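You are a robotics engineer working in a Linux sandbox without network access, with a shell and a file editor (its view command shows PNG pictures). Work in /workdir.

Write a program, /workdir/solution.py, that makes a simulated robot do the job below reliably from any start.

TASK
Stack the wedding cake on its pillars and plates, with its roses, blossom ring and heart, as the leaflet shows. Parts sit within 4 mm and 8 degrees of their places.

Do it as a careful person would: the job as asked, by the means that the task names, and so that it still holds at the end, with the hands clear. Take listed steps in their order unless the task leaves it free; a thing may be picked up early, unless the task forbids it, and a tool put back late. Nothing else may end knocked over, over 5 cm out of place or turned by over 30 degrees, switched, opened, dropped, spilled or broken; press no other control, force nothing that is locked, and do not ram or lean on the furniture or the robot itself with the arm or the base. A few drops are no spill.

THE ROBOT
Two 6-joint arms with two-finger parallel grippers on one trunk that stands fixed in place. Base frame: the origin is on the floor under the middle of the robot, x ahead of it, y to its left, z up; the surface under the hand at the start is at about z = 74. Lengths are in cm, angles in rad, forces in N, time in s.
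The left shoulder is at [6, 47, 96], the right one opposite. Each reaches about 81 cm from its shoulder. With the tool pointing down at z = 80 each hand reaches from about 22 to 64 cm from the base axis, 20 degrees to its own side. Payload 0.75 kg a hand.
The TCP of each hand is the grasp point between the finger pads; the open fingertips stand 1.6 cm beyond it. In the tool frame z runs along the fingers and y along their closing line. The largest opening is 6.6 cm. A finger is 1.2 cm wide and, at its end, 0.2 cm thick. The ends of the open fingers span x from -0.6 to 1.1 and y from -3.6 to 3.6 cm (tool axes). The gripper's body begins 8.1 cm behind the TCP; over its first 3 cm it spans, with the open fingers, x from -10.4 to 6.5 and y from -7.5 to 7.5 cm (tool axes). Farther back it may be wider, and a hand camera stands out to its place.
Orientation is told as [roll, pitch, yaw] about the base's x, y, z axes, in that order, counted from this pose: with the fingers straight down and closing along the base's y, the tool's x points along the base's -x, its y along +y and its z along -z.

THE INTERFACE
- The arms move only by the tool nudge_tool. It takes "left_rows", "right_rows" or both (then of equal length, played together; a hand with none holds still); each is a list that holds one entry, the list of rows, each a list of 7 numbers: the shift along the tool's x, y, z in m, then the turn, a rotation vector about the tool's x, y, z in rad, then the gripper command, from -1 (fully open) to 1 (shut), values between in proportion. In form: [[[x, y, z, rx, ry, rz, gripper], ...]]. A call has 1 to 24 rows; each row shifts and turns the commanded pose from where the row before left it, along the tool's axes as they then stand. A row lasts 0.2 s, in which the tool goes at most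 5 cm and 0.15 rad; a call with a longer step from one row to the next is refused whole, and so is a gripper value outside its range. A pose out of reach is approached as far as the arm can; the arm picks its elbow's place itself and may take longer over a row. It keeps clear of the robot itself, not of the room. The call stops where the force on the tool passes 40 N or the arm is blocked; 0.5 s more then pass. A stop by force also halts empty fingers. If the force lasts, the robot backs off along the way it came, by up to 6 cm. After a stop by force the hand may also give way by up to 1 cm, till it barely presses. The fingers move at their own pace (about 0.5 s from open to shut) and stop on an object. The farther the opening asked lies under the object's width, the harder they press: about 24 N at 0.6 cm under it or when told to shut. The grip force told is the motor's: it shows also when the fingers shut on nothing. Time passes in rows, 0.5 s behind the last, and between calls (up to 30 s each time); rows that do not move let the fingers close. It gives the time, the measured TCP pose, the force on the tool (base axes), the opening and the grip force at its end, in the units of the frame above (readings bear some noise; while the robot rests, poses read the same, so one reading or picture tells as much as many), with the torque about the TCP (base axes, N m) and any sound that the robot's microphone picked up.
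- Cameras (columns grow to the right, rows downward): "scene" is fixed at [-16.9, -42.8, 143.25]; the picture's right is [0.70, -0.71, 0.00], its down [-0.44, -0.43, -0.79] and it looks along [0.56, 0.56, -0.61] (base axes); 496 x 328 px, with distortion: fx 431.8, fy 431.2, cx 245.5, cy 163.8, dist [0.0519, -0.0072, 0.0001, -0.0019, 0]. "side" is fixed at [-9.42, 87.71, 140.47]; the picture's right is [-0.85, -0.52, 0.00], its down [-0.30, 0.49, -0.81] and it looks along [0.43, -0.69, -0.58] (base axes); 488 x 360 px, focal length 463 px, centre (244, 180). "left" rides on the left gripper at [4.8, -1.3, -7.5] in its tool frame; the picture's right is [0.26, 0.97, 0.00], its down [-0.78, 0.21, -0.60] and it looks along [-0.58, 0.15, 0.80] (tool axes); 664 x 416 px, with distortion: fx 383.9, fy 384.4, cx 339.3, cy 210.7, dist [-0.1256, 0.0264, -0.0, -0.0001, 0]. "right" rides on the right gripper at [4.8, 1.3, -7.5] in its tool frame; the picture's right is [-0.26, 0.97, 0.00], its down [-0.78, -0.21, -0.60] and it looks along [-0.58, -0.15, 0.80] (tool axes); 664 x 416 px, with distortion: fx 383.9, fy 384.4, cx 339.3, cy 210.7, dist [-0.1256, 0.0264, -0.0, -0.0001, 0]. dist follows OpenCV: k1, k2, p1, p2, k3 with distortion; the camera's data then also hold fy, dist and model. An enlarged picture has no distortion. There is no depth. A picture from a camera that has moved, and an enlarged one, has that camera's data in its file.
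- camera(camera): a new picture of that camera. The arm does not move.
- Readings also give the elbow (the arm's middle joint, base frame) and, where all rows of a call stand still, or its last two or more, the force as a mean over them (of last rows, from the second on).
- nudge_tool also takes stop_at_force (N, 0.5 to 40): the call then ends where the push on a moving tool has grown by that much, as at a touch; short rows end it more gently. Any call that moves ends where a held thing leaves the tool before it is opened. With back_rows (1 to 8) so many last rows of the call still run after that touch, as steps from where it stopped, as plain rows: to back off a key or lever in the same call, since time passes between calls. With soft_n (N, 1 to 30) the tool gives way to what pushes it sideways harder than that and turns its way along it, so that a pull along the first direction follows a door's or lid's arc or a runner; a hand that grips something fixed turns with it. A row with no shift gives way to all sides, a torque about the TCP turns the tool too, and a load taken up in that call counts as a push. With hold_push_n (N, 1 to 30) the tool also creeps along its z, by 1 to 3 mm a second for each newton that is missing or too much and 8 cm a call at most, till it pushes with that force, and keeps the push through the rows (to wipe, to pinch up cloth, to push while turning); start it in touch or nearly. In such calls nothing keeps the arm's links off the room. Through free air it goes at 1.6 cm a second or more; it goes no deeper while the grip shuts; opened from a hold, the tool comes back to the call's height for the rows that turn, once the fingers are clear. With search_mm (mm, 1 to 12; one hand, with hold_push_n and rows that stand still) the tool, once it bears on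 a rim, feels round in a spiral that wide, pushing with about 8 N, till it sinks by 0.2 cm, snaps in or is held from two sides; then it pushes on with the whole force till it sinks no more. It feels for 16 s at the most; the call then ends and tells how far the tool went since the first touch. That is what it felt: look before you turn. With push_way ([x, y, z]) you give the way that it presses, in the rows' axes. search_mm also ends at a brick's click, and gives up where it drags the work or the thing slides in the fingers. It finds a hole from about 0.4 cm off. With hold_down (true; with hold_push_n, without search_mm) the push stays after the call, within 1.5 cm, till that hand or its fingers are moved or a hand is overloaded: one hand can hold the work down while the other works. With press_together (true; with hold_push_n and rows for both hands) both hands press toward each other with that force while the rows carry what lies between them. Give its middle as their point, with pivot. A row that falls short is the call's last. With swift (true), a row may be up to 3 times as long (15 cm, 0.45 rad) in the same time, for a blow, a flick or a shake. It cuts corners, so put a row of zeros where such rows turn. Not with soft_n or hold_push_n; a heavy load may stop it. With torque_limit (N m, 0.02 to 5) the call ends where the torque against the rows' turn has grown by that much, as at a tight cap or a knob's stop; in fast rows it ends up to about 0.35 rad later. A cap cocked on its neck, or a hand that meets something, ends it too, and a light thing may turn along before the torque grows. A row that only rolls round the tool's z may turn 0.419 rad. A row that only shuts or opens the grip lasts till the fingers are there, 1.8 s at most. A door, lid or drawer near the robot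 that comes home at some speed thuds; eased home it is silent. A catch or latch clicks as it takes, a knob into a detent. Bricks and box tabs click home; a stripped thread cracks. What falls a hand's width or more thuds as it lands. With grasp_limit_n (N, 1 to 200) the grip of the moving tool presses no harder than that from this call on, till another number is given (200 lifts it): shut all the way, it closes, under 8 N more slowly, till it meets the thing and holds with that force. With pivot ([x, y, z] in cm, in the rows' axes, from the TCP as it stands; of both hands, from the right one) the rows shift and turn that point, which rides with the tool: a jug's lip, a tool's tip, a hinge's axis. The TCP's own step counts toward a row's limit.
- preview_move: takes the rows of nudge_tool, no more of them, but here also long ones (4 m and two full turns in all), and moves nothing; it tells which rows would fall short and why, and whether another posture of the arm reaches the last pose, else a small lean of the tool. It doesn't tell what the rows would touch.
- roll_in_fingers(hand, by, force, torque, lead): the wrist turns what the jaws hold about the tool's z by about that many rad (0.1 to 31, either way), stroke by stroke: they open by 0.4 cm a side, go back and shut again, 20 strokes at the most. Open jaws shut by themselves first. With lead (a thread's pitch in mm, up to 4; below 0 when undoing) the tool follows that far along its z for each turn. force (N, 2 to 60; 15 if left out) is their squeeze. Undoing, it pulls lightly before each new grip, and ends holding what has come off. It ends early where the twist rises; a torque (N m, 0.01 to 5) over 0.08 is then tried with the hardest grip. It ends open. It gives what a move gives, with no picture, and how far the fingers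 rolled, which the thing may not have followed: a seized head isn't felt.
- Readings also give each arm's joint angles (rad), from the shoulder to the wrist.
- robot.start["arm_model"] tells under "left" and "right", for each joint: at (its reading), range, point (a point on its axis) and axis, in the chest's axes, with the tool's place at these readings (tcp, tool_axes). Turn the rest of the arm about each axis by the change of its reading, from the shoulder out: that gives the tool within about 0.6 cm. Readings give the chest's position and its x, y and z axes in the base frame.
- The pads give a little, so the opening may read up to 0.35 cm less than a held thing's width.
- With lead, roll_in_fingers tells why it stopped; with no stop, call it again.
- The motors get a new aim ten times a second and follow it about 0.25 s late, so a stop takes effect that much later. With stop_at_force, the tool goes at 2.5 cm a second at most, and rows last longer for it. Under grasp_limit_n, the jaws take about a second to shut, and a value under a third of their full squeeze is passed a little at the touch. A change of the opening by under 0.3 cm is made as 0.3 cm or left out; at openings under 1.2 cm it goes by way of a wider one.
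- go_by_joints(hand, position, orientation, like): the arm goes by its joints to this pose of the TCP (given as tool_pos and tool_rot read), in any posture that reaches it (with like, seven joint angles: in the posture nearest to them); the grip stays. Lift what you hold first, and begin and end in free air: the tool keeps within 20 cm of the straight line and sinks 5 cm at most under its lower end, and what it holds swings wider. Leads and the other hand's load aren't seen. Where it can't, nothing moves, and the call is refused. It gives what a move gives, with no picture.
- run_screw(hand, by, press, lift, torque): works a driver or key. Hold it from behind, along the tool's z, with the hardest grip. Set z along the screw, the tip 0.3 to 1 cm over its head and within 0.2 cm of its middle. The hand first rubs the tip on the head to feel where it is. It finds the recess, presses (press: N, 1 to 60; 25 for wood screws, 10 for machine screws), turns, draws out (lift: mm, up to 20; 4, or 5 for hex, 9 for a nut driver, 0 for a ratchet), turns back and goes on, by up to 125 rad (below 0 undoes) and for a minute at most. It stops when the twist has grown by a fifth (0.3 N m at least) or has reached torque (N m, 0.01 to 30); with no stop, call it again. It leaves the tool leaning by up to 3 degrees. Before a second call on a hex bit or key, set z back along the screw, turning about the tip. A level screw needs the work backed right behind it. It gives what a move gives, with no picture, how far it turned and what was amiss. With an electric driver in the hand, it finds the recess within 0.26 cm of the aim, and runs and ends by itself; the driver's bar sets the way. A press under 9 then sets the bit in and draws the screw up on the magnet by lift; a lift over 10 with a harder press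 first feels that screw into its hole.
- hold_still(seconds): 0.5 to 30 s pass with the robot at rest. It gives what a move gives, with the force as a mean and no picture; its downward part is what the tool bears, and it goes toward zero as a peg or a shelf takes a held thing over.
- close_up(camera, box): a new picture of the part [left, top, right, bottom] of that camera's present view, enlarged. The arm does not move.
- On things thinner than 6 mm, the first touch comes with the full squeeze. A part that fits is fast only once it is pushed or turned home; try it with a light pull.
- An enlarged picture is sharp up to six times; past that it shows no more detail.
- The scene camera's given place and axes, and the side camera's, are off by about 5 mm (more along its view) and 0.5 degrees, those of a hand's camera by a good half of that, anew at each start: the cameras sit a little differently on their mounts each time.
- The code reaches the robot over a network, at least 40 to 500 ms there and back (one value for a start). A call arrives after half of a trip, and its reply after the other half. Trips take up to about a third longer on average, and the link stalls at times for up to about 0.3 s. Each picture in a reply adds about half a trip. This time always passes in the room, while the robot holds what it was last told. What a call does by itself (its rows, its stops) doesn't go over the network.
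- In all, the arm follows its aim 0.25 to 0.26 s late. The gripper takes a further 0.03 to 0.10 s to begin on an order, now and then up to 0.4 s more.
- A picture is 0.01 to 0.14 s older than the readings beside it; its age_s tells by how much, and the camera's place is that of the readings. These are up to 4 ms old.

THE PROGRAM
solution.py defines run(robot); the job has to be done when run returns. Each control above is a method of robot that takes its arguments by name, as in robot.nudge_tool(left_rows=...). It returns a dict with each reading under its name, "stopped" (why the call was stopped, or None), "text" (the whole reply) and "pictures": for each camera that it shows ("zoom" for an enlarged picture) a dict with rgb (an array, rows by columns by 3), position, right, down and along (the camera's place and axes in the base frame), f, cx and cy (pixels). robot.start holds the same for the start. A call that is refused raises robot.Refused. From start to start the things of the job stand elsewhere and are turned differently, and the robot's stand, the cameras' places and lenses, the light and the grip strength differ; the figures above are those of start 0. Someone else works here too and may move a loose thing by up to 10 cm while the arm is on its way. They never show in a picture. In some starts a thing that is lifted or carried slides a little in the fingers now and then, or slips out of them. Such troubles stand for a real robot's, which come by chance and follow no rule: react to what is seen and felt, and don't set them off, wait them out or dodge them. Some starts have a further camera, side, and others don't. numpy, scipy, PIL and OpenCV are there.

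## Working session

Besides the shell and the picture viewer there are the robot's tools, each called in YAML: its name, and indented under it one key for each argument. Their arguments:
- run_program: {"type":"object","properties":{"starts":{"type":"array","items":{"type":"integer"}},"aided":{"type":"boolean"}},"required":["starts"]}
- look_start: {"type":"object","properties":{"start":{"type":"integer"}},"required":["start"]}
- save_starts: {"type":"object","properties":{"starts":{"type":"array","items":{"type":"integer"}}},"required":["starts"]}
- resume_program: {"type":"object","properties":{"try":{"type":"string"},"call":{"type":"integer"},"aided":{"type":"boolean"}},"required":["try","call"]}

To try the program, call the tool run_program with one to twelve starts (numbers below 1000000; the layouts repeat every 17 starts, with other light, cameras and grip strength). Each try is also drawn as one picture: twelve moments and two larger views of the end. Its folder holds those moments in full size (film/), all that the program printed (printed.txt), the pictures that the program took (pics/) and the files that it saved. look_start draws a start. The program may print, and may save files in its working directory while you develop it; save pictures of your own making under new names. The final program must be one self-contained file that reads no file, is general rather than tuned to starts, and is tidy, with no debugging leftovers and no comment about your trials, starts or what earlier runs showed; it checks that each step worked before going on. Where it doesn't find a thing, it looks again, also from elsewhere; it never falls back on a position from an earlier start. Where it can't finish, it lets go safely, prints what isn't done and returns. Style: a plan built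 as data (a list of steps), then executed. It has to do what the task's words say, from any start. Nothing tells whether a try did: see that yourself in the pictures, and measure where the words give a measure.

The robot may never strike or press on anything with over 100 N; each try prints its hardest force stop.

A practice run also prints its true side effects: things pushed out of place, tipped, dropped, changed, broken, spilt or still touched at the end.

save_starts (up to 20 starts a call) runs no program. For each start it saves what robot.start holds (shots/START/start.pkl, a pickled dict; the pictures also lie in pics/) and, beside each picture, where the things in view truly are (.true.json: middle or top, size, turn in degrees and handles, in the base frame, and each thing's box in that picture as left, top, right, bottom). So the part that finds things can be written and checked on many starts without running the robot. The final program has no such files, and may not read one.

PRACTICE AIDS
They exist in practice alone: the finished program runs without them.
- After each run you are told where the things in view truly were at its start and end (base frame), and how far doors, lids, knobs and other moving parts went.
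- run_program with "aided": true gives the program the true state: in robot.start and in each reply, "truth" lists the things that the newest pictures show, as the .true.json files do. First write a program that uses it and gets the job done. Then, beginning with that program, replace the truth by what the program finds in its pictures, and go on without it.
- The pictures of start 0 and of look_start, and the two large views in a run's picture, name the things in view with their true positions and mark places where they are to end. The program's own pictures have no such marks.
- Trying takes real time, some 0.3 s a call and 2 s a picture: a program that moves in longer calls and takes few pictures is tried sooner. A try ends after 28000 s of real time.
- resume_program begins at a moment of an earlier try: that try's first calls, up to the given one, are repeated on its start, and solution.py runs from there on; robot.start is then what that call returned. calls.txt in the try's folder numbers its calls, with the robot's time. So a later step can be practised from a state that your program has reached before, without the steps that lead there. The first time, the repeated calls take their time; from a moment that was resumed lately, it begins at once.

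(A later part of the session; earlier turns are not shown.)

```bash
cd /workdir; cat src/d_vision.py
```

```text
# ---------------------------------------------------------------- pictures and model fitting

def ramp(value, zero, one):
    return np.clip((value - zero) / (one - zero), 0, 1)


def hue_and_tint(colours):
    """Hue in degrees (red 0, blue 90) and its strength, with the camera's tone curve undone."""
    light = np.log((colours + np.float32(14)) / (np.float32(272) - colours))
    redness, blueness = light[..., 0] - light[..., 1], light[..., 2] - light[..., 1]
    return np.degrees(np.arctan2(blueness, redness)), np.hypot(redness, blueness)


def paint_match(colours, paints):
    """How well each row of colours suits that row's paint, from 0 to 1."""
    hue, tint = hue_and_tint(colours)
    middle, width, least, most = PAINT_RANGES[paints].T.reshape(4, -1, *[1] * (hue.ndim - 1))
    return ramp(abs(hue - middle), width + 10, width) * ramp(tint, least / 2 - 0.01, least) * ramp(tint, 2 * most, most)


def edge_scale(brightness):
    """The step in brightness that counts as full contrast."""
    return (brightness + 25) * (300 - brightness) / 210


def spread(shift, turn):
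    """The information matrix of a pose known to within these shifts and turns."""
    return np.diag(np.r_[np.broadcast_to(shift, 3), np.broadcast_to(turn, 3)] ** -2.0)


class Thing:
    """A body and what is believed about its pose; a held one's pose is in the holder's tool frame."""

    def __init__(self, kind, pose, holder=None):
        self.kind, self.shape, self.pose, self.holder = kind, SHAPES[kind], pose, holder
        self.expect(spread(0.1, 0.02))
        self.score = self.seen = self.merit = 0.0
        self.seat = self.origin = None
        self.covariance = np.eye(6)

    def expect(self, info, pose=None):
        self.mean, self.info = self.pose if pose is None else pose, info
        return self

    def error(self):
        return twist_between(self.mean, self.pose)

    def update(self, step):
        self.pose = twisted(self.pose, step)

    @property
    def place(self):
        return self.pose[:3, 3]

    @property
    def middle(self):
        return carry(self.pose, self.shape.centre)


class Slack:
    """The small error of an arm's calibration in one posture."""

    def __init__(self, shift=0.12, turn=0.003, mean=np.zeros(6)):
        self.mean, self.twist, self.info = mean, mean, spread(shift, turn)

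    def error(self):
        return self.twist - self.mean

    def update(self, step):
        self.twist = self.twist + step


@dataclass
class Posture:
    """An arm's state while a picture was taken."""
    calibration: Calibration
    q: np.ndarray
    opening: float
    slack: Slack

    def tool(self):
        return twisted(self.calibration.tool(self.q), self.slack.twist)


@dataclass
class Outline:
    """Points on the visible edges of a thing in one picture."""
    points: np.ndarray
    pixels: np.ndarray
    normals: np.ndarray
    scale: np.ndarray
    paints: np.ndarray
    weights: np.ndarray


def fingers_of(hand, opening):
    return [Thing("finger+", frame([0, opening / 2, 0]), hand), Thing("finger-", frame([0, -opening / 2, 0]), hand)]


def sample(image, pixels):
    pixels = pixels.astype(np.float32)
    flat = pixels.reshape(len(pixels), -1, 2)
    values = cv2.remap(image, flat, None, cv2.INTER_LINEAR, borderMode=cv2.BORDER_REPLICATE)
    return np.float32(values).reshape(pixels.shape[:-1] + image.shape[2:])


class View:
    """An undistorted picture of a hand's camera."""

    def __init__(self, hand, picture, postures, balance):
        self.hand, self.postures, self.balance = hand, postures, balance
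        soft = cv2.GaussianBlur(picture["rgb"].astype(np.float32), (0, 0), 0.8)
        self.image = cv2.convertScaleAbs(soft * np.float32(balance / np.min(balance)))
        self.focal, self.centre = picture["f"], np.array([picture["cx"], picture["cy"]]) - 0.5
        self.size = np.array(self.image.shape[1::-1])
        self.grippers = [finger for name, posture in postures.items() for finger in fingers_of(name, posture.opening)]
        self.grippers.append(Thing("hand", frame(), OTHER[hand]))
        self.refresh()

    def refresh(self):
        self.tools = {hand: posture.tool() for hand, posture in self.postures.items()}
        self.camera = self.tools[self.hand] @ self.postures[self.hand].calibration.mount()
        self.eye = self.camera[:3, 3]

    def pose_of(self, thing):
        return self.tools[thing.holder] @ thing.pose if thing.holder else thing.pose

    def project(self, points):
        local = (points - self.eye) @ self.camera[:3, :3]
        return local[..., :2] / local[..., 2:].clip(0.5) * self.focal + self.centre, local[..., 2]

    def rays(self, pixels):
        flat = (np.asarray(pixels, float) - self.centre) / self.focal
        return unit(np.concatenate([flat, np.ones_like(flat[..., :1])], -1) @ self.camera[:3, :3].T)

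    def inside(self, pixels, depth, border=3):
        return (depth > 2) & (pixels > border).all(-1) & (pixels < self.size - 1 - border).all(-1)

    def hidden(self, points, scene, subject=None):
        hidden = np.zeros(len(points), bool)
        bodies = [*self.grippers, *scene]
        poses = np.array([self.pose_of(body) for body in bodies])
        towards = np.array([carry(pose, body.shape.centre) for pose, body in zip(poses, bodies)]) - self.eye
        along = unit(points - self.eye) @ towards.T
        radii = np.array([body.shape.radius for body in bodies]) + 0.1
        for index in np.flatnonzero(((towards ** 2).sum(1) - along.clip(0) ** 2 < radii ** 2).any(0)):
            body, back, rest = bodies[index], inverse(poses[index]), np.flatnonzero(~hidden)
            margin = 0.08 if index < len(self.grippers) and body is not subject else -0.025
            hidden[rest] = body.shape.hides(carry(back, self.eye), carry(back, points[rest]), margin)
        return hidden

    def open_pixels(self, shrink):
        """A mask, smaller than the picture, of where it looks down on the table past the grippers."""
        width, rows = self.size // 6
        pixels = (np.dstack(np.meshgrid(np.arange(width), np.arange(rows))) + 0.5) * self.size / [width, rows] - 0.5
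        rays = self.rays(pixels.reshape(-1, 2))
        free = (rays[:, 2] < -0.3) & ~self.hidden(self.eye + 25 * rays, [Thing("stand", frame())])
        return cv2.resize(cv2.erode(np.float32(free).reshape(rows, width), np.ones((2, 2))), tuple(self.size // shrink))

    def blot(self, layer, pose, solid, shrink):
        """Sets a layer, smaller than the picture, to zero where this solid shows."""
        corners, depth = self.project(carry(pose, solid.rings.reshape(-1, 3)))
        if depth.max() > 2:
            hull = cv2.convexHull(np.int32(np.round(corners / shrink)))
            cv2.fillConvexPoly(layer, hull, 0)
            cv2.polylines(layer, [hull], True, 0, 2)

    def outline(self, thing, scene=()):
        pose, edges = self.pose_of(thing), thing.shape.edges
        gaze = carry(inverse(pose), self.eye) - edges[:, :3]
        one, two = (gaze * edges[:, 6:9]).sum(1) > 0, (gaze * edges[:, 9:12]).sum(1) > 0
        edges = edges[(one != two) | (one & (edges[:, 12] > 0))]
        points = carry(pose, edges[:, :3])
        pixels, depth = self.project(points)
        keep = self.inside(pixels, depth)
        for tier in scene if thing.kind == "ring" else ():
            if tier.kind == "top":  # the ring's bore cannot be told from a socket that stands in it
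                apart_from = tier.shape.distance(carry(inverse(self.pose_of(tier)), points), 1.0) > 0.9
                keep &= apart_from | (edges[:, 13] != PAINTS.index("dark"))
        keep = np.flatnonzero(keep)
        if len(keep):
            known = any(thing is body for body in [*self.grippers, *scene])
            keep = keep[~self.hidden(points[keep], scene if known else [*scene, thing], thing)]
        edges, points, pixels, scale = edges[keep], points[keep], pixels[keep], self.focal / depth[keep]
        along = (self.project(points + 0.01 * edges[:, 3:6] @ pose[:3, :3].T)[0] - pixels) / 0.01
        outward = self.project(points + 0.01 * (edges[:, 6:9] + edges[:, 9:12]) @ pose[:3, :3].T)[0] - pixels
        normals = unit(along[:, ::-1] * [1, -1])
        normals *= np.where((normals * outward).sum(1) < 0, -1, 1)[:, None]
        weights = edges[:, 14] * (np.linalg.norm(along, axis=1) / scale).clip(0, 1)
        return Outline(points, pixels, normals, scale, edges[:, 13].astype(int), weights)

    def seek(self, line, reach, shift=0.0):
        """For each outline point: how far out the likeliest edge lies, in pixels, and how clear it is."""
        reach = np.maximum(reach * line.scale, 2.2)
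        half = int(min(reach.max(), 40)) + 5
        steps = np.arange(-half, half + 1)
        across = line.normals[:, None, None] * steps[:, None, None]
        beside = (line.normals[:, ::-1] * [1, -1])[:, None, None] * np.array([-1.0, 0, 1])[:, None]
        strip = sample(self.image, (line.pixels + shift)[:, None, None] + across + beside)
        profile = strip.mean(2)
        rise = np.zeros(profile.shape[:2])
        rise[:, 1:-1] = np.linalg.norm(profile[:, 2:] - profile[:, :-2], axis=-1)
        drift = np.linalg.norm(strip[:, :, 2] - strip[:, :, 0], axis=-1)
        contrast = rise / edge_scale(ndimage.uniform_filter1d(profile.mean(-1), 5, axis=1))
        clear = contrast ** 2 / (contrast ** 2 + 0.05 ** 2) * rise ** 2 / (rise ** 2 + 2 * drift ** 2 + 1e-6)
        clear *= 0.15 + 0.85 * paint_match(np.roll(profile, 2, 1), line.paints)
        peak = (rise > np.roll(rise, 1, 1)) & (rise >= np.roll(rise, -1, 1)) & (abs(steps) <= reach[:, None] + 1)
        merit = peak * clear * contrast ** 0.3 * np.exp(-(steps / reach[:, None]) ** 2)
        rows, best = np.arange(len(reach)), merit.argmax(1).clip(1, 2 * half - 1)
        before, at, after = (rise[rows, best + k] for k in (-1, 0, 1))
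        fine = (0.5 * (before - after) / np.minimum(before - 2 * at + after, -1e-6)).clip(-0.5, 0.5)
        offset = steps[best] + fine + (line.normals * shift).sum(1)
        return offset, clear[rows, best] * peak[rows, best]

    def slide(self, line, reach):
        """The shift in pixels, within the reach in cm, that best lays an outline on the picture's edges."""
        scale = np.median(line.scale)
        shrink = max(1.0, scale / 22)
        span = int(np.ceil(reach * scale / shrink))
        spots = line.pixels / shrink
        corner = np.floor(spots.min(0)) - span - 4
        width, height = (np.ceil(spots.max(0)) + span + 5 - corner).astype(int)
        soft = cv2.GaussianBlur(self.image, (0, 0), 0.4 * shrink) if shrink > 1.3 else self.image
        patch = sample(soft, (np.dstack(np.meshgrid(np.arange(width), np.arange(height))) + corner) * shrink)
        edges = edge_maps(patch)
        paints = {paint: 0.15 + 0.85 * paint_match(patch[None], np.array([paint]))[0] for paint in set(line.paints)}
        bins = np.round(np.arctan2(line.normals[:, 1], line.normals[:, 0]) / np.pi * 8).astype(int) % 8
        first = np.round(spots - corner).astype(int) - span
        inner = np.round(spots - corner - 2 * line.normals).astype(int) - span
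        size = 2 * span + 1
        total = np.zeros((size, size), np.float32)
        for (x, y), (u, v), slot, paint, weight in zip(first, inner, bins, line.paints, line.weights):
            total += weight * edges[slot][y:y + size, x:x + size] * paints[paint][v:v + size, u:u + size]
        shifts = np.dstack(np.meshgrid(np.arange(size), np.arange(size))) - span
        total *= 1 - 0.15 * (shifts ** 2).sum(-1) / span ** 2
        return shifts.reshape(-1, 2)[total.argmax()] * shrink


def edge_maps(image):
    """How clear an edge there is at each pixel, for eight directions."""
    level = edge_scale(cv2.blur(image.mean(-1), (5, 5)))
    gx, gy = (cv2.Sobel(image, cv2.CV_32F, *order, scale=0.25) / level[..., None] for order in ((1, 0), (0, 1)))
    xx, xy, yy = (gx * gx).sum(-1), (gx * gy).sum(-1), (gy * gy).sum(-1)
    maps = []
    for angle in np.arange(8) * np.pi / 8:
        c, s = np.float32(np.cos(angle)), np.float32(np.sin(angle))
        power = (c * c * xx + 2 * c * s * xy + s * s * yy).clip(0)
        maps.append(power / (power + 0.08 ** 2) * (power / (xx + yy + 1e-9)) ** 3)
    return maps


def fit(views, things, scene=(), loose=(), reach=(0.3, 0.2, 0.12, 0.08), slide=0.0, steady=False, calibrate=False):
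    """Moves the loose things, and the views unless they are steady, till the things' edges match the pictures.

    Sets each thing's score (the share of its visible outline that was found) and covariance.
    """
    postures = [view.postures[hand] for view in views for hand in HANDS
                if hand == view.hand or any(thing.holder == hand for thing in things)]
    blocks = list(loose) + ([] if steady else [posture.slack for posture in postures])
    blocks = list(dict.fromkeys(blocks + [posture.calibration for posture in postures if calibrate]))
    ends = np.cumsum([0] + [len(item.info) for item in blocks])
    columns = {item: np.arange(ends[k], ends[k + 1]) for k, item in enumerate(blocks)}
    prior = np.zeros((ends[-1], ends[-1]))
    for item in blocks:
        prior[np.ix_(columns[item], columns[item])] = item.info
    scene = list(dict.fromkeys([*scene, *things]))
    for stage, distance in enumerate(reach):
        terms = []
        for view in views:
            fingers = [part for part in view.grippers if calibrate and part.holder == view.hand]
            for thing in [*things, *fingers]:
                line = view.outline(thing, scene)
                if len(line.weights) < 4:
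                    continue
                sliding = slide and stage == 0 and line.weights.sum() > 1.5
                offset, clear = view.seek(line, distance, view.slide(line, slide) if sliding else 0.0)
                terms.append((thing, line, offset, clear, *derivatives(view, thing, line, columns)))
        bias = np.concatenate([item.error() for item in blocks]) if blocks else np.zeros(0)
        step = np.zeros(ends[-1])
        for tolerance in (slide + distance if stage == 0 else distance) * np.array([1.0, 0.6, 0.4, 0.3]):
            normal, pull = prior.copy(), -prior @ bias
            for thing, line, offset, clear, index, slope in terms:
                miss = (offset - slope @ step[index]) / np.maximum(tolerance * line.scale, 0.7)
                weight = line.weights * clear / (1 + miss ** 2) ** 2 / 0.4 / (0.4 ** 2 + (0.012 * line.scale) ** 2)
                normal[np.ix_(index, index)] += slope.T @ (slope * weight[:, None])
                pull[index] += slope.T @ (weight * offset)
            step = np.linalg.solve(normal, pull)
        for item in blocks:
            item.update(step[columns[item]])
        for view in views if not steady else ():
            view.refresh()
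    covariance = np.linalg.inv(normal)
    for thing in things:
        found = thing.seen = 0.0
        for subject, line, offset, clear, index, slope in terms:
            if subject is thing:
                miss = (offset - slope @ step[index]) / np.maximum(0.05 * line.scale, 1.1)
                found += (line.weights * clear * np.exp(-0.5 * miss ** 2)).sum()
                thing.seen += line.weights.sum()
        thing.score = found / (thing.seen + 0.5)
        if thing in columns:
            thing.covariance = covariance[np.ix_(columns[thing], columns[thing])]


def derivatives(view, thing, line, columns):
    """Which unknowns move an outline across itself in the picture, and by how many pixels each."""
    flat = (line.pixels - view.centre) / view.focal
    push = (np.c_[line.normals, -(line.normals * flat).sum(1)] * line.scale[:, None]) @ view.camera[:3, :3].T
    parts = {}

    def lever(origin):
        return np.c_[push, cross(line.points - origin, push)]

    def add(item, slope):
        if item in columns:
            parts[item] = parts.get(item, 0) + slope

    own = lever(view.pose_of(thing)[:3, 3])
    add(thing, own @ np.kron(np.eye(2), view.tools[thing.holder][:3, :3]) if thing.holder else own)
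    for hand, sign in [(view.hand, -1)] + ([(thing.holder, 1)] if thing.holder else []):
        posture, slope = view.postures[hand], sign * lever(view.tools[hand][:3, 3])
        add(posture.slack, slope)
        if posture.calibration in columns:
            joints, seat = posture.calibration.sensitivity(posture.q)
            add(posture.calibration, slope @ (joints + seat if sign < 0 else joints))
    if not parts:
        return np.zeros(0, int), np.zeros((len(push), 0))
    return np.concatenate([columns[item] for item in parts]), np.hstack(list(parts.values()))


def fit_from(guesses, views, thing, scene, info, **options):
    """Fits a thing from each of these poses and keeps the best result, an earlier one if they are nearly alike."""
    results = []
    for guess in guesses:
        thing.pose = guess
        fit(views, [thing], scene, [thing.expect(info)], steady=True, **options)
        results.append((thing.score * (1 if results else 1.04), thing.score, thing.pose))
    _, thing.score, thing.pose = max(results, key=lambda result: result[0])


def colour_share(views, thing, scene):
    """How much of a thing's visible outline has the thing's paint just inside it."""
    lines = [(view, view.outline(thing, scene)) for view in views]
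    matches = [paint_match(sample(view.image, line.pixels - 0.28 * line.scale[:, None] * line.normals), line.paints)
               for view, line in lines if len(line.paints)]
    return np.concatenate(matches).mean() if matches else 0.0
```

```bash
cd /workdir; cat src/h_bench.py
```

```text
# ---------------------------------------------------------------- the robot and what it knows

LOW_THINGS = blocks((18, 90, -70, 90, TABLE, TABLE + 9.5))
QUARTERS = {  # where each is sought, from the bottom tier
    "left tray": [(-26, 2), (26, 56)], "right tray": [(-26, -56), (26, -2)], "leaflet": [(7, -46), (40, 46)]}


def bounds(points):
    return points.min(0), points.max(0)


def box_around(points):
    """The corners of the room over the table in which parts near these points are sought."""
    low, high = bounds(points)
    return np.array([max(low[0] - 3, 18.5), low[1] - 3, TABLE + 0.2]), np.array([*high[:2] + 3, TABLE + 7.2])


class Bench:
    """Both arms, the things that have been found, and the ways to look at them."""

    def __init__(self, robot):
        self.robot = robot
        self.arms = {hand: Arm(robot, hand) for hand in HANDS}
        for hand, arm in self.arms.items():
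            arm.other = self.arms[OTHER[hand]]
        self.searched = []
        self.forget_all()

    def forget_all(self):
        for hand, arm in self.arms.items():
            arm.calibration = Calibration(hand, arm.calibration.given_mount)
        self.things, self.cake, self.edge, self.doubt = [], None, None, (0.12, 0.003)
        self.unknown = [(LOW_THINGS, frame())]

    @property
    def centre(self):
        """The middle between the trays, or the bottom tier's as long as they have not been found."""
        trays = [thing.place for thing in self.things if thing.kind in TRAYS]
        return np.mean(trays, 0) if len(trays) == 2 else self.cake.place

    def stacked(self):
        return [self.cake] + [thing for thing in self.things if thing.seat]

    def room(self, arm, without=(), alone=False, seen=False):
        """What this arm has to keep clear of; alone leaves out the other arm, seen what has not been looked at."""
        other = arm.other
        bodies = [(thing.shape, thing.pose) for thing in self.things if not thing.holder and thing not in without]
        if not alone:
            bodies += arm_bodies(other.hand, other.tool(), other.opening)
            bodies += [(other.held.shape, other.tool() @ other.held.pose)] if other.held else []
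        return Room(bodies if seen else bodies + self.unknown)

    def route(self, arm, goal, margins):
        """A clear way to these joint readings; the other arm makes way if it has to and is free."""
        other, room = arm.other, self.room(arm)
        gaps = [space.clearance(arm.hand, arm.calibration.tool(goal)[None], arm.opening, arm.held)[0]
                for space in (room, self.room(arm, alone=True))]
        free = gaps[0] > min(gaps[1] - 0.01, 0.8 if other.held else 1.5)
        path = find_route(arm, room, arm.q, goal, margins) if free else None
        if path is None and not other.held and abs(other.q - REST).max() > 0.1:
            self.travel(other, REST)
            path = find_route(arm, self.room(arm), arm.q, goal)
        if path is None:
            raise Trouble(f"the {arm.hand} arm has no clear way")
        return path

    def travel(self, arm, goal):
        """Goes to these joint readings. Where the robot balks, the arm goes back a little and takes a wider way."""
        for margins in MARGINS:
            start, path = arm.q, self.route(arm, goal, margins)
            arm.slack = Slack(*self.doubt)
            with suppress(Balked):
                return arm.follow(paced(path, 1.3 if arm.held else 2.2), learn=0.4)
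            reached = np.linalg.norm(path - arm.q, axis=1).argmin()
            arm.follow(paced(np.vstack([start, path[:reached]])[:-11:-1], 1.3))
        raise Trouble(f"the robot does not let its {arm.hand} arm pass")

    def open_to(self, arm, opening):
        """Sets an empty hand's opening, where there is room for that."""
        if abs(arm.opening - opening) > 0.3:
            if opening > arm.opening and self.room(arm).clearance(arm.hand, arm.tool()[None], opening)[0] < 0.8:
                self.travel(arm, REST)
            arm.set_opening(opening)

    def edge_away(self, arm, ways, length):
        """Shifts the tool as far as it reaches, up to this length, along that one of the ways which has most room."""
        tool = arm.tool()
        paths = frame(tool[:3, 3] + unit(ways)[:, None] * np.arange(0.5, length, 0.5)[:, None], tool[:3, :3])
        spare = self.room(arm, seen=True).clearance(arm.hand, paths, arm.opening, arm.held)
        reached = np.isfinite(awkwardness(arm.calibration.joints(paths), care=0.3)).cumprod(1)
        best = (reached * (spare + 1)).sum(1).argmax()
        if reached[best].any():
            arm.glide(paths[best, reached[best].sum() - 1])

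    def back_out(self, arm):
        """Lifts a held part that may stand in something, and frees a hand that has no clear way to its rest."""
        tool, room = arm.tool(), self.room(arm, alone=True, seen=True)
        if arm.held and room.gaps(carry(tool @ arm.held.pose, arm.held.shape.skin)).min() < 1.0:
            self.edge_away(arm, UP[None], 4)
        if find_route(arm, self.room(arm, alone=True), arm.q, REST) is None:
            back, outward = -tool[:3, 2], unit((tool[:3, 3] - SHOULDER[arm.hand]) * [1, 1, 0])
            self.edge_away(arm, np.array([UP, back, UP + back, UP + outward, UP - outward, 2 * UP - [1, 0, 0]]), 8.5)

    def rest(self):
        """Takes both arms out of the way, the one that is nearer its own side first."""
        for arm in sorted(self.arms.values(), key=lambda arm: abs(arm.tool()[1, 3] - SHOULDER[arm.hand][1])):
            self.travel(arm, REST)
            if not arm.held:
                self.open_to(arm, WIDE_OPEN)

    def look(self, arm, centre=None, radius=None):
        """A picture from this hand, enlarged around the centre if one is given."""
        whole = [0, 0, *arm.lens["rgb"].shape[1::-1]]
        reply = self.robot.close_up(camera=arm.hand, box=whole if centre is None else arm.frame_around(centre, radius))
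        picture = reply["pictures"]["zoom"]
        balance = white_balance(picture["rgb"]) if arm.balance is None else arm.balance
        return View(arm.hand, picture, {hand: each.posture() for hand, each in self.arms.items()}, balance)

    def look_from(self, arm, tool):
        self.travel(arm, arm.calibration.joints(tool))
        return self.look(arm)

    def find_cake(self):
        """Finds roughly where the bottom tier is, and returns the view that shows it."""
        for hand, x, y in (("left", 27, 12), ("right", 27, -2), ("left", 23, 26), ("left", 34, 8), ("right", 25, -20)):
            view = self.look_from(self.arms[hand], frame([x, y, 105], tool_turn(0, 0.05)))
            found = spot_cake(view)
            if found:
                self.cake = Thing("bottom", found[0]).expect(spread([3, 3, 0.01], [0.001, 0.001, 0.1]))
                self.things.append(self.cake)
                behind = shifted(standing(self.cake.place), [11, 0, 0])
                self.unknown += [(SHAPES["leaflet"], shifted(behind, [0, y, 0])) for y in (-18, 10)]
                return view
        raise Trouble("the bottom tier was not found")

    def confirm_cake(self, view):
        """Takes an earlier picture of the bottom tier again, to see that it still stands there."""
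        arm = self.arms[view.hand]
        self.travel(arm, view.postures[view.hand].q)
        view.refresh()
        then, now = spot_cake(view), spot_cake(self.look(arm))
        if not (then and now) or np.linalg.norm((then[0] - now[0])[:3, 3]) > 0.6:
            raise Trouble("the bottom tier has been moved")

    def calibrate(self, arm, count=5):
        """Looks at the bottom tier from the postures that tell most about this arm's errors."""
        room, top = self.room(arm, alone=True), self.cake.place + 6.5 * UP
        tools = thinned(gazes(arm, top, (22, 27, 32), (42, 58, 75), aims=(0.35, 0.5)), 400)
        marks = sight_lines(arm, tools, carry(self.cake.pose, CAKE_MARKS)).any(-1).sum(1)
        usable = (marks > 6) & (room.clearance(arm.hand, tools, arm.opening) > 2.2)
        tools, marks = tools[usable], marks[usable]
        postures = arm.calibration.joints(tools)
        slopes = np.array([np.c_[sum(arm.calibration.sensitivity(q)), np.eye(6)[:, [0, 1, 5]]] for q in postures])
        infos = np.swapaxes(slopes, 1, 2) @ Slack().info @ slopes
        known, sightings = np.diag(np.r_[Calibration.SPREAD, 3, 3, 0.1] ** -2.0), []
        merits = 0.3 * marks - awkwardness(postures)
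        for _ in range(min(2 * count, len(tools))):
            best = (merits + np.linalg.slogdet(known + infos)[1] - 0.25 * abs(postures - arm.q).max(1)).argmax()
            merits[best] = -np.inf
            view = self.look_from(arm, tools[best])
            found = spot_cake(view)
            if found and np.linalg.norm(found[0][:3, 3] - self.cake.place) < 9:
                arm.balance = view.balance if arm.balance is None else arm.balance
                known, sightings = known + infos[best], sightings + [(view, *found[1:])]
            if len(sightings) == count:
                break
        if len(sightings) < 3:
            raise Trouble(f"the {arm.hand} hand's camera does not find the bottom tier")
        views = [view for view, *_ in sightings]
        calibrate_on_marks(sightings, self.cake)
        fit(views, [self.cake], loose=[] if self.cake.seen else [self.cake], calibrate=True, slide=0.9,
            reach=(0.4, 0.3, 0.2))
        return views

    def scan(self, arm, points, count, earlier=(), distances=(24, 30), elevations=(55, 75)):
        """Pictures that, with the earlier ones, show these points from several sides."""
        aims = points[np.linspace(0, len(points) - 1, min(len(points), 9)).astype(int)]
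        tools = np.vstack([gazes(arm, aim, distances, elevations, headings=10, aims=(0.3, 0.5)) for aim in aims])
        tools = thinned(tools, 900)
        room, screens = self.room(arm, alone=True), self.room(arm, alone=True, seen=True)
        known, views = np.tile(np.eye(3) / 60 ** 2, (len(points), 1, 1)), []
        for view in earlier:
            shown = view.inside(*view.project(points)) & ~view.hidden(points, self.things)
            known += insight(unit(points - view.eye) / 30 * shown[:, None])
        for _ in range(count if len(tools) else 0):
            tool, learnt = best_gaze(arm, room, screens, tools, points, known)
            if tool is not None:
                views.append(self.look_from(arm, tool))
                known, tools = known + learnt, tools[np.linalg.norm(tools - tool, axis=(1, 2)) > 3]
        return views

    def ground(self, hand):
        """Points over the part of the table where this arm's parts may be."""
        x, y = (grid.ravel() for grid in np.meshgrid(np.arange(-17, 21, 3.3), np.arange(0, 50, 3.3)))
        points = self.centre + np.c_[x, SIDE[hand] * y, np.full(len(x), 2.0)]
        beside = np.linalg.norm((points - self.cake.place)[:, :2], axis=1) > 12
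        return points[beside & (points[:, 0] > 19.5) & ((x < 14) | (y > 16))]

    def table_box(self):
        return box_around(self.centre + [[-40, -53, 0], [21, 55, 0]])

    def find_furniture(self, views, kinds):
        """Finds the trays or the leaflet, each on its side of the cake."""
        for kind in kinds:
            low, high = self.cake.place + np.c_[QUARTERS[kind], [0.2, 1.2]]
            found = proposals(Volume(views, low, high, 0.4, [self.cake]), kind, floor_under([]), 3)
            thing = Thing(kind, frame())
            if found:
                fit_from([pose for _, pose in found], views, thing, self.things, spread([1, 1, 0.01], [0.001, 0.001, 0.06]),
                         reach=(0.8, 0.5, 0.3))
            if thing.score < 0.15:
                raise Trouble(f"the {kind} was not found")
            self.things.append(thing.expect(thing.info))

    def missing(self):
        kinds = list(PARTS)
        for thing in self.things:
            if thing.kind in kinds:
                kinds.remove(thing.kind)
        return kinds

    def nearest_arm(self, place):
        return min(self.arms.values(), key=lambda arm: np.linalg.norm(place - SHOULDER[arm.hand]))

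    def gather(self, views, box, grounds):
        """Finds the missing parts in the views, and adds closer views and ones from elsewhere as long as it has to."""
        for least in (0.78, 0.7, 0.55):
            found, doubtful = find_parts(views, self.things, self.missing(), box, least)
            self.things += found
            if not self.missing() or least < 0.6:
                return
            for thing in doubtful:
                points = thing.middle + ring_at(circle(1.2, 4), 1.2)
                views += self.scan(self.nearest_arm(thing.place), points, 3, distances=(17, 21))
            for hand, points in grounds.items() if len(doubtful) < len(self.missing()) or least < 0.75 else ():
                views += self.scan(self.arms[hand], points, 3, views, distances=(20, 26))

    def landmarks(self):
        """The things with edges that are plain enough to set the views right by."""
        return [thing for thing in self.things if thing.kind not in ("leaflet", "pink", "red", "heart") and not thing.holder]

    def map_table(self):
        """Calibrates the arms and finds everything on the table."""
        first, views = self.find_cake(), []
        for hand, arm in self.arms.items():
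            views += self.calibrate(arm)
            views += self.scan(arm, self.ground(hand), 8)
        self.confirm_cake(first)
        self.find_furniture(views, (*TRAYS, "leaflet"))
        fit(views, self.landmarks(), self.things, self.landmarks(), reach=(0.8, 0.5, 0.3, 0.2, 0.12), calibrate=True)
        self.unknown = self.unknown[:1]
        self.gather(views, self.table_box(), {hand: self.ground(hand) for hand in HANDS})
        for thing in self.landmarks():
            if thing.kind in PARTS:
                resting(thing, floor_under(self.things))
        fit(views, self.landmarks(), self.things, self.landmarks(), reach=(0.25, 0.15, 0.1), calibrate=True)
        self.unknown, self.edge, self.doubt = [], table_edge(views, self.things), (0.25, 0.007)

    def survey(self):
        """Maps the table, from the beginning again if that goes wrong."""
        for _ in range(2):
            try:
                return self.map_table()
            except Trouble:
                self.rest()
                self.forget_all()
        self.map_table()

    def beware(self, radius=9):
        """Allows for things that are not known: low ones all over the table, and ones on the stack or this near it."""
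        top = max(thing.place[2] + HEIGHT[thing.kind] for thing in self.stacked()) + 5
        column = Shape([lathe([(radius, TABLE), (radius, top)], "dark", self.cake.place[:2], step=100)])
        self.unknown = [(LOW_THINGS, frame()), (column, frame())]

    def stack_shows(self):
        """Whether the last fit found the stack where it is believed to be."""
        scores, seen = np.array([(thing.score, thing.seen) for thing in self.stacked() if thing.kind in PLAIN_EDGES]).T
        return scores @ seen > 0.42 * seen.sum()

    def find_stack(self, arm):
        """Finds the bottom tier where it has been moved to, with what is stacked on it."""
        x, y, _ = self.cake.place
        for each in self.arms.values():
            self.back_out(each)
        self.rest()
        self.beware(19)
        views = self.scan(arm, self.cake.place + ring_at(circle(13, 8), 2.0), 6, distances=(30, 38, 46))
        volume = Volume(views, [x - 24, y - 24, TABLE + 0.2], [x + 24, y + 24, TABLE + 7], 0.4, [])
        found = max(candidates(volume, views, [], "bottom", 2), key=lambda thing: thing.score, default=None)
        if found is None:
            raise Trouble("the bottom tier was not found")
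        fit(views, [found], loose=[found.expect(spread([1, 1, 0.01], [0.001, 0.001, 0.1]), standing(
            [*found.place[:2], TABLE], yaw_of(found.pose)))], reach=(0.5, 0.3, 0.2, 0.12))
        turn = wrapped(yaw_of(found.pose) - yaw_of(self.cake.pose), np.pi / 2)
        move = standing([*found.place[:2], TABLE], yaw_of(self.cake.pose) + turn) @ inverse(self.cake.pose)
        for thing in self.stacked():
            thing.pose = move @ thing.pose
        self.unknown = []

    def recheck(self, views):
        """Sets the views right by the things that they show, and forgets the loose parts that are not there."""
        fit(views, self.landmarks(), self.things, reach=(0.6, 0.35, 0.2, 0.12))
        for part in [thing for thing in self.things if thing.kind in PARTS and not thing.seat]:
            some = views_of(part, views, self.things, 6)
            if sum(view.inside(*view.project(part.middle), 40) for view in some) > 2:
                fit(some, [part], self.things, [resting(part, floor_under(self.things))], steady=True)
                if not shows(some, part, self.things):
                    self.things.remove(part)

    def search(self, arm, spots, count):
        """Looks for the missing parts around these spots of the table, with so many pictures to begin with."""
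        points = np.c_[spots, floor_under(self.things)(spots) + 1.5][spots[:, 0] > 19.5]
        self.beware()
        views = self.scan(arm, points, count) if len(points) else []
        if views:
            self.recheck(views)
            self.gather(views, box_around(points), {arm.hand: points})
        self.unknown = []

    def look_around(self, place):
        spots = place[:2] + np.vstack([circle(radius, count) for radius, count in ((3, 5), (7, 10), (11, 14))])
        self.search(self.nearest_arm(place), spots, 7)

    def look_afar(self):
        """Looks behind the trays and beyond their ends, as far as the arms reach."""
        leaflet = next(thing for thing in self.things if thing.kind == "leaflet")
        x, y = np.mgrid[-17:40:3.3, -2:62:3.3].reshape(2, -1)
        for hand, arm in self.arms.items():
            points = self.centre + np.c_[x, SIDE[hand] * y, np.full(len(x), 2.0)]
            local, (low, high) = carry(inverse(leaflet.pose), points), bounds(leaflet.shape.corners)
            behind = (local[:, 0] > low[0]) & (local[:, 1] > low[1]) & (local[:, 1] < high[1])
            near = np.linalg.norm(points - SHOULDER[hand], axis=1) < 78
            if self.missing():
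                self.search(arm, points[near & ~behind & ((x > 11) | (y > 48)), :2], 10)

    def look_everywhere(self):
        """Finds the trays and all the loose parts anew, and the cake if it has been moved."""
        self.beware()
        grounds = {hand: self.ground(hand) for hand in HANDS}
        views = [view for hand, arm in self.arms.items() for view in self.scan(arm, grounds[hand], 9)]
        self.things = self.stacked() + [thing for thing in self.things if thing.kind == "leaflet"]
        fit(views, self.landmarks(), self.things, reach=(0.5, 0.3, 0.2, 0.12))
        if not self.stack_shows():
            self.find_stack(self.nearest_arm(self.cake.place))
            self.beware()
        self.find_furniture(views, TRAYS)
        fit(views, self.landmarks(), self.things, self.things[-2:], reach=(0.5, 0.3, 0.2, 0.12))
        self.gather(views, self.table_box(), grounds)
        self.unknown = []
```

```bash
cd /workdir; cat dl.py; cat t58.py; cat t39.py; cat dev_job.py; ls runs | tail -15
```

```text
import pickle,time,sys,os
from PIL import Image
import core
from core import *
np.set_printoptions(precision=2,suppress=True,linewidth=200)
class Replay:
        s.L=pickle.load(open(path+'/log.pkl','rb'));s.start=s.L[0][2];s.k=0
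    def __getattr__(s,n):
        def f(**k):
            s.k+=1
            if s.k>=len(s.L): raise EOFError
            assert s.L[s.k][0]==n,(s.k,n,s.L[s.k][0]);return s.L[s.k][2]
        return f
def rawviews(path):
    R=Replay(path);B=Bench(R);V=[]
    for n,k,r in R.L[1:]:
        if n=='close_up':
            a=B.arms[k['camera']];p=r['pictures']['zoom'];a.q=joints_for(a.hand,camera_pose(p)@inverse(a.calibration.given_mount))
            if a.balance is None: a.balance=white_balance(p['rgb'])
            V.append(View(a.hand,p,{h:e.posture() for h,e in B.arms.items()},a.balance))
        else:
            for a in B.arms.values():
                a.read(r)
                if a.hand+'_rows' in k: a.slack=Slack()
    return B,V,R.start.get('truth')
def draw(view,things,scene=(),z=1,box=None,fingers=False,gamma=1):
    im=(255*(view.image/255)**gamma).astype(np.uint8);x0=y0=0
    if box is not None: x0,y0,x1,y1=[int(b) for b in box];x0=max(x0,0);y0=max(y0,0);im=im[y0:y1,x0:x1]
    im=cv2.resize(im,None,fx=z,fy=z,interpolation=cv2.INTER_CUBIC if z>=1 else cv2.INTER_AREA)
    sc=list(dict.fromkeys([*scene,*things]))
    for t in list(things)+(view.grippers if fingers else []):
        ln=view.outline(t,sc)
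        for p in ln.pixels:
            cv2.circle(im,tuple(np.round(((p-[x0,y0]+0.5)*z-0.5)*16).astype(int).tolist()),10,(255,0,0) if t.holder is None else (0,255,255),-1,cv2.LINE_AA,4)
    return im
def grid(ims,out='view/a.png',cols=3):
    H=max(i.shape[0] for i in ims);W=max(i.shape[1] for i in ims);M=np.zeros((H*((len(ims)+cols-1)//cols),W*cols,3),np.uint8)
    for k,i in enumerate(ims): M[k//cols*H:k//cols*H+i.shape[0],k%cols*W:k%cols*W+i.shape[1]]=i
    Image.fromarray(M).save(out)
def truthpose(t):
    kind={'bot':'bottom','pin':'pink','red':'red','lon':'long','lar':'large','mid':'middle','sho':'short'}[t['name'][:3]]
    return kind,np.array(t['centre']),t
def calib(path):
    B,V,T=rawviews(path);F=[spot_cake(v) for v in V[:-16]];k=[i for i,f in enumerate(F) if f][0]
    B.cake=cake=Thing('bottom',F[k][0]).expect(spread([3,3,0.01],[0.001,0.001,0.1]));B.things=[cake];U={h:[] for h in HANDS}
    for h in HANDS:
        X=[]
        for v in [v for v in V[k+1:] if v.hand==h][:-8]:
            v.refresh();f=spot_cake(v)
            if f: X.append((v,*f[1:]));U[h].append(v)
        calibrate_on_marks(X,cake);fit(U[h],[cake],loose=[cake] if h=='left' else [],calibrate=True,slide=0.9,reach=(0.4,0.3,0.2))
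    C=U['left']+U['right'];fit(C,[cake],loose=[cake],calibrate=True)
    S=[v for h in HANDS for v in [v for v in V if v.hand==h][-8:]]
    for v in V: v.refresh()
    return B,C,S,T,k
import gzip,json
def _ts(s,d): s.__dict__.update(d);s.shape=SHAPES[s.kind]
Thing.__setstate__=_ts
def load(path): return pickle.load(gzip.open(path+'/log.pkl.gz'))
def picfile(path,LOG,call):
    F=sorted((f for f in os.listdir(path+'/pics') if f.endswith('_zoom.png')),key=lambda f:int(f.split('_')[0]))
    return f'{path}/pics/'+F[sum(n=='close_up' for n,_,_ in LOG[:call])]
def getfit(path,k,L=None):
    LOG,FITS=L or load(path);views,things,scene,loose,kw=pickle.loads(FITS[k][1])
    for v in views:
        rgb=np.array(Image.open(picfile(path,LOG,v.call)).convert('RGB'))
        v.image=cv2.convertScaleAbs(cv2.GaussianBlur(rgb.astype(np.float32),(0,0),0.8)*np.float32(v.balance/np.min(v.balance)))
    return views,things,scene,loose,kw
def showfit(path,ks,z=0.6,cols=4,pre=False,last=None,gamma=0.75):
    L=load(path);ims=[]
    for k in ks:
        views,things,scene,loose,kw=getfit(path,k,L)
        if not pre: fit(views,things,scene,loose,**kw)
        ims+=[draw(v,things,scene,z=z,gamma=gamma) for v in (views[-last:] if last else views)]
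    grid(ims,cols=cols)
class Replay2:
        s.path=path;s.L=load(path)[0];s.k=0;s.start=s.L[0][2]
        for c,p in s.start['pictures'].items(): p['rgb']=np.zeros(p['rgb'],np.uint8)
    def __getattr__(s,n):
        def f(**k):
            s.k+=1
            if s.k>=len(s.L): raise EOFError
            assert s.L[s.k][0]==n,(s.k,n,s.L[s.k][0]);r=s.L[s.k][2]
            if n=='close_up': r={'pictures':{'zoom':dict(r['pictures']['zoom'],rgb=np.array(Image.open(picfile(s.path,s.L,s.k)).convert('RGB')))}}
            return r
        return f
def state(path,k=-1,upto=None):
    """Job as it was at fit k, with the arms as read at call upto"""
    R=Replay2(path);L=load(path);J=Job(R);_,cal=pickle.load(open(path+'/survey.pkl','rb'))
    views,things,scene,loose,kw=getfit(path,k,L);fit(views,things,scene,loose,**kw)
    J.things=scene;J.cake=scene[0];J.unknown=[];J.doubt=(0.25,0.007);J.edge=max(18,J.cake.place[0]-20)
    for t in scene:
        if t.seat: t.seat=([s for s in PLAN if s.name==t.seat[0]][0],t.seat[1])
    for h,a in J.arms.items():
        a.calibration,a.balance=cal[h];a.held=next((t for t in scene if t.holder==h),None)
        for n,_,r in L[0][:upto]:
            if h+'_tool_pos' in r: a.read(r)
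    return J
from dl import *
import re
def oncake(path,k,L):
    R=Replay2(path);J=Job(R);views,things,scene,loose,kw=getfit(path,k,L)
    J.things=scene;J.cake=scene[0]
    for t in scene:
        if t.seat: t.seat=([s for s in PLAN if s.name==t.seat[0]][0],t.seat[1])
    step=next(s for s in PLAN if J.free_spots(s));V=[views[:3],views[3:]];J.scan=lambda *a,**k:V.pop(0);n=len(scene);t=time.time()
    J.look_on_cake(step)
    p=J.things[-1]
    print(path[-2:],k,step.kind,*((p.seat and p.seat[1],'%.2f'%p.score,p.place-J.cake.place,round(lean_of(p.pose)*57)) if len(J.things)>n else ('NONE',)),'%.0fs'%(time.time()-t),flush=True)
    return J,views
if __name__=='__main__':
  for path in sys.argv[1:]:
    L=load(path);N=open(path+'/notes.txt').read().split('\n');seen=0
    for i,l in enumerate(N):
        if 'ON CAKE' in l:
            m=re.search(r'fit#(\d+)',' '.join(N[i+1:i+4]))
            if m and seen<13: seen+=1;oncake(path,int(m.group(1)),L)
from dl import *
path=sys.argv[1];L=load(path)[0];ks=[k for k in range(int(sys.argv[2]),int(sys.argv[3])) if L[k][0]=='close_up'];print(ks)
ims=[cv2.putText(cv2.resize(np.array(Image.open(picfile(path,L,k)).convert('RGB')),None,fx=0.55,fy=0.55,interpolation=cv2.INTER_AREA),str(k),(4,18),0,0.6,(255,0,0),2) for k in ks]
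grid(ims[:16],cols=4)


# ---- dev
import pickle,time,resource,traceback,copy,gzip
LOG=[];FITS=[];np.set_printoptions(precision=2,suppress=True,linewidth=200);NOTE=open('notes.txt','w')
def note(*a): print(len(LOG),*a,file=NOTE,flush=True)
def slim(r):
    r={a:b for a,b in r.items() if a!='text'}
    if r.get('pictures'): r['pictures']={c:{a:(b if a!='rgb' else b.shape) for a,b in p.items()} for c,p in r['pictures'].items()}
    return r
class Rec:
    def __init__(s,robot): s._r=robot;s.start=robot.start;s.Refused=robot.Refused;LOG.append(('start',{},slim(robot.start)))
    def __getattr__(s,n):
        def f(**k):
            r=getattr(s._r,n)(**k);LOG.append((n,k,slim(r)))
            if r.get('stopped') or r.get('heard'): note('STOP',r.get('stopped'),r.get('heard'))
            return r
        return f
import sys,types
_m=sys.modules['core']=types.ModuleType('core')
for _c in(Thing,View,Slack,Posture,Calibration): _c.__module__='core';setattr(_m,_c.__name__,_c)
Thing.__getstate__=lambda s:{k:(v if k!='seat' or v is None else (v[0].name,v[1])) for k,v in s.__dict__.items() if k!='shape'}
View.__getstate__=lambda s:{k:v for k,v in s.__dict__.items() if k!='image'}
_vi=View.__init__
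def vi(s,*a): _vi(s,*a);s.call=len(LOG)-1
View.__init__=vi
_fit=fit;WORK=[0]
def fit(views,things,scene=(),loose=(),**k):
    if WORK[0] and not k.get('steady'): FITS.append((len(LOG),pickle.dumps((views,things,scene,loose,k))))
    _fit(views,things,scene,loose,**k)
    if WORK[0] and not k.get('steady'): note('   fit#%d'%(len(FITS)-1),len(views),' '.join('%s %.2f/%d'%(t.kind[:3],t.score,t.seen) for t in things if t.seen>3 and(t is things[-1] or t.kind not in('long','short'))),'moved',things[-1].error()*[10,10,10,57,57,57],'slack',views[-1].postures[views[-1].hand].slack.twist*[10,10,10,57,57,57])
def wrap(cls,name,before=None,after=None):
    g=getattr(cls,name)
    def f(s,*a,**k):
        if before: before(s,*a,**k)
        n=len(LOG);r=g(s,*a,**k)
        if after: after(s,r,len(LOG)-n,*a,**k)
        return r
    setattr(cls,name,f)
MM=[10,10,10,57,57,57]
wrap(Arm,'glide',after=lambda s,r,n,tool,**k:note('     glide',twist_between(s.tool(),tool)*MM))
wrap(Arm,'settle',after=lambda s,r,n,tool,p,*a,**k:note('     settle',n,(carry(s.tool(),p)-carry(tool,p))*10))
wrap(Arm,'set_opening',after=lambda s,r,n,o,*a:o==0 and note('  shut',round(s.opening,2)))
wrap(Job,'pick',before=lambda s,h:note('PICK',h.part.kind,h.arm.hand,h.part.place,'lean %.0f'%np.degrees(lean_of(h.part.pose)),'tilt %.0f'%np.degrees(np.arccos(min(1,-h.grasp[2,2]))),'up'*bool(h.grasp[2,0]>0.01),'spot',h.spot,'gap',h.gap))
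wrap(Job,'observe',after=lambda s,r,n,h,st,*a:note('   observe %.2f'%h.part.score,twist_between(r[1],h.arm.tool()@h.part.pose)*MM))
def _rg(s,v,p): s._p=p.pose
wrap(Job,'regain',before=_rg,after=lambda s,r,n,v,p:note('  regain %.2f'%p.score,'slid',(carry(p.pose@inverse(s._p),PAD)-PAD)*10,twist_between(s._p,p.pose)[3:]*57))
wrap(Job,'line_up',after=lambda s,r,n,*a:r or note('  NOT LINED UP'))
wrap(Job,'lower',after=lambda s,r,n,*a:r or note('  JAM'))
def _rc(s,st,l):
    note('TROUBLE',l,*((l.place,'held' if l.part.holder else '') if isinstance(l,Lost) else ()),[f.name for f in traceback.extract_tb(l.__traceback__) if f.name!='f']);print('TROUBLE',len(LOG),str(l)[:60]);dump(s);isinstance(l,Trouble) or note(''.join(traceback.format_exception(l)))
wrap(Job,'recover',before=_rc,after=lambda s,r,n,st,l:note('FOUND',[(t.kind,t.place,round(lean_of(t.pose)*57)) for t in s.things[-2:]],'missing',s.missing()))
wrap(Job,'forget_all',before=lambda s:len(LOG)>1 and (note('RESURVEY',sys.exc_info()[1]),print('RESURVEY',sys.exc_info()[1])))
wrap(Job,'find_stack',before=lambda s,a:note('STACK MOVED?',s.cake.place),after=lambda s,r,n,a:note('STACK AT',s.cake.place,yaw_of(s.cake.pose)*57))
wrap(Job,'look_everywhere',before=lambda s:note('EVERYWHERE'))
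wrap(Job,'back_out',after=lambda s,r,n,a:n and note('BACKED OUT',a.hand))
wrap(Job,'set_down',before=lambda s,a:note('SET DOWN'))
def _sv(J,r,n):
    WORK[0]=1;note('SURVEY missing',J.missing(),J.cake.place,yaw_of(J.cake.pose)*57,'edge',J.edge);pickle.dump((J.things,{h:(a.calibration,a.balance) for h,a in J.arms.items()}),open('survey.pkl','wb'))
wrap(Job,'survey',after=_sv)
JOB=[];wrap(Job,'__init__',after=lambda s,*a:JOB.append(s))
wrap(Job,'sits',after=lambda s,r,n,st,sp,p:note('  CHECK',r,'%.2f'%p.score,twist_between(s.seat(st,sp,p.pose),p.pose)*MM))
wrap(Job,'look_afar',before=lambda s:s.missing() and note('AFAR'))
wrap(Job,'look_on_cake',before=lambda s,st:note('ON CAKE'))
def dump(J):
    pickle.dump((LOG,FITS),gzip.open('log.pkl.gz','wb',1))
_run=run
def run(robot):
    t=time.time()
    try: _run(Rec(robot))
    except Exception as e: print(traceback.format_exc()[-500:]);note('EXC',traceback.format_exc())
    finally:
        J=JOB[-1];dump(J);print('stacked',len(J.stacked())-1,round(time.time()-t),'s cpu',round(time.process_time()),'MB',resource.getrusage(0).ru_maxrss//1000,'pics',[n for n,_,_ in LOG].count('close_up'))
026_start70
026_start71
026_start76
027_start63
027_start72
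027_start73
027_start74
027_start75
027_start77
027_start78
027_start79
027_start80
027_start81
027_start82
027_start83
```

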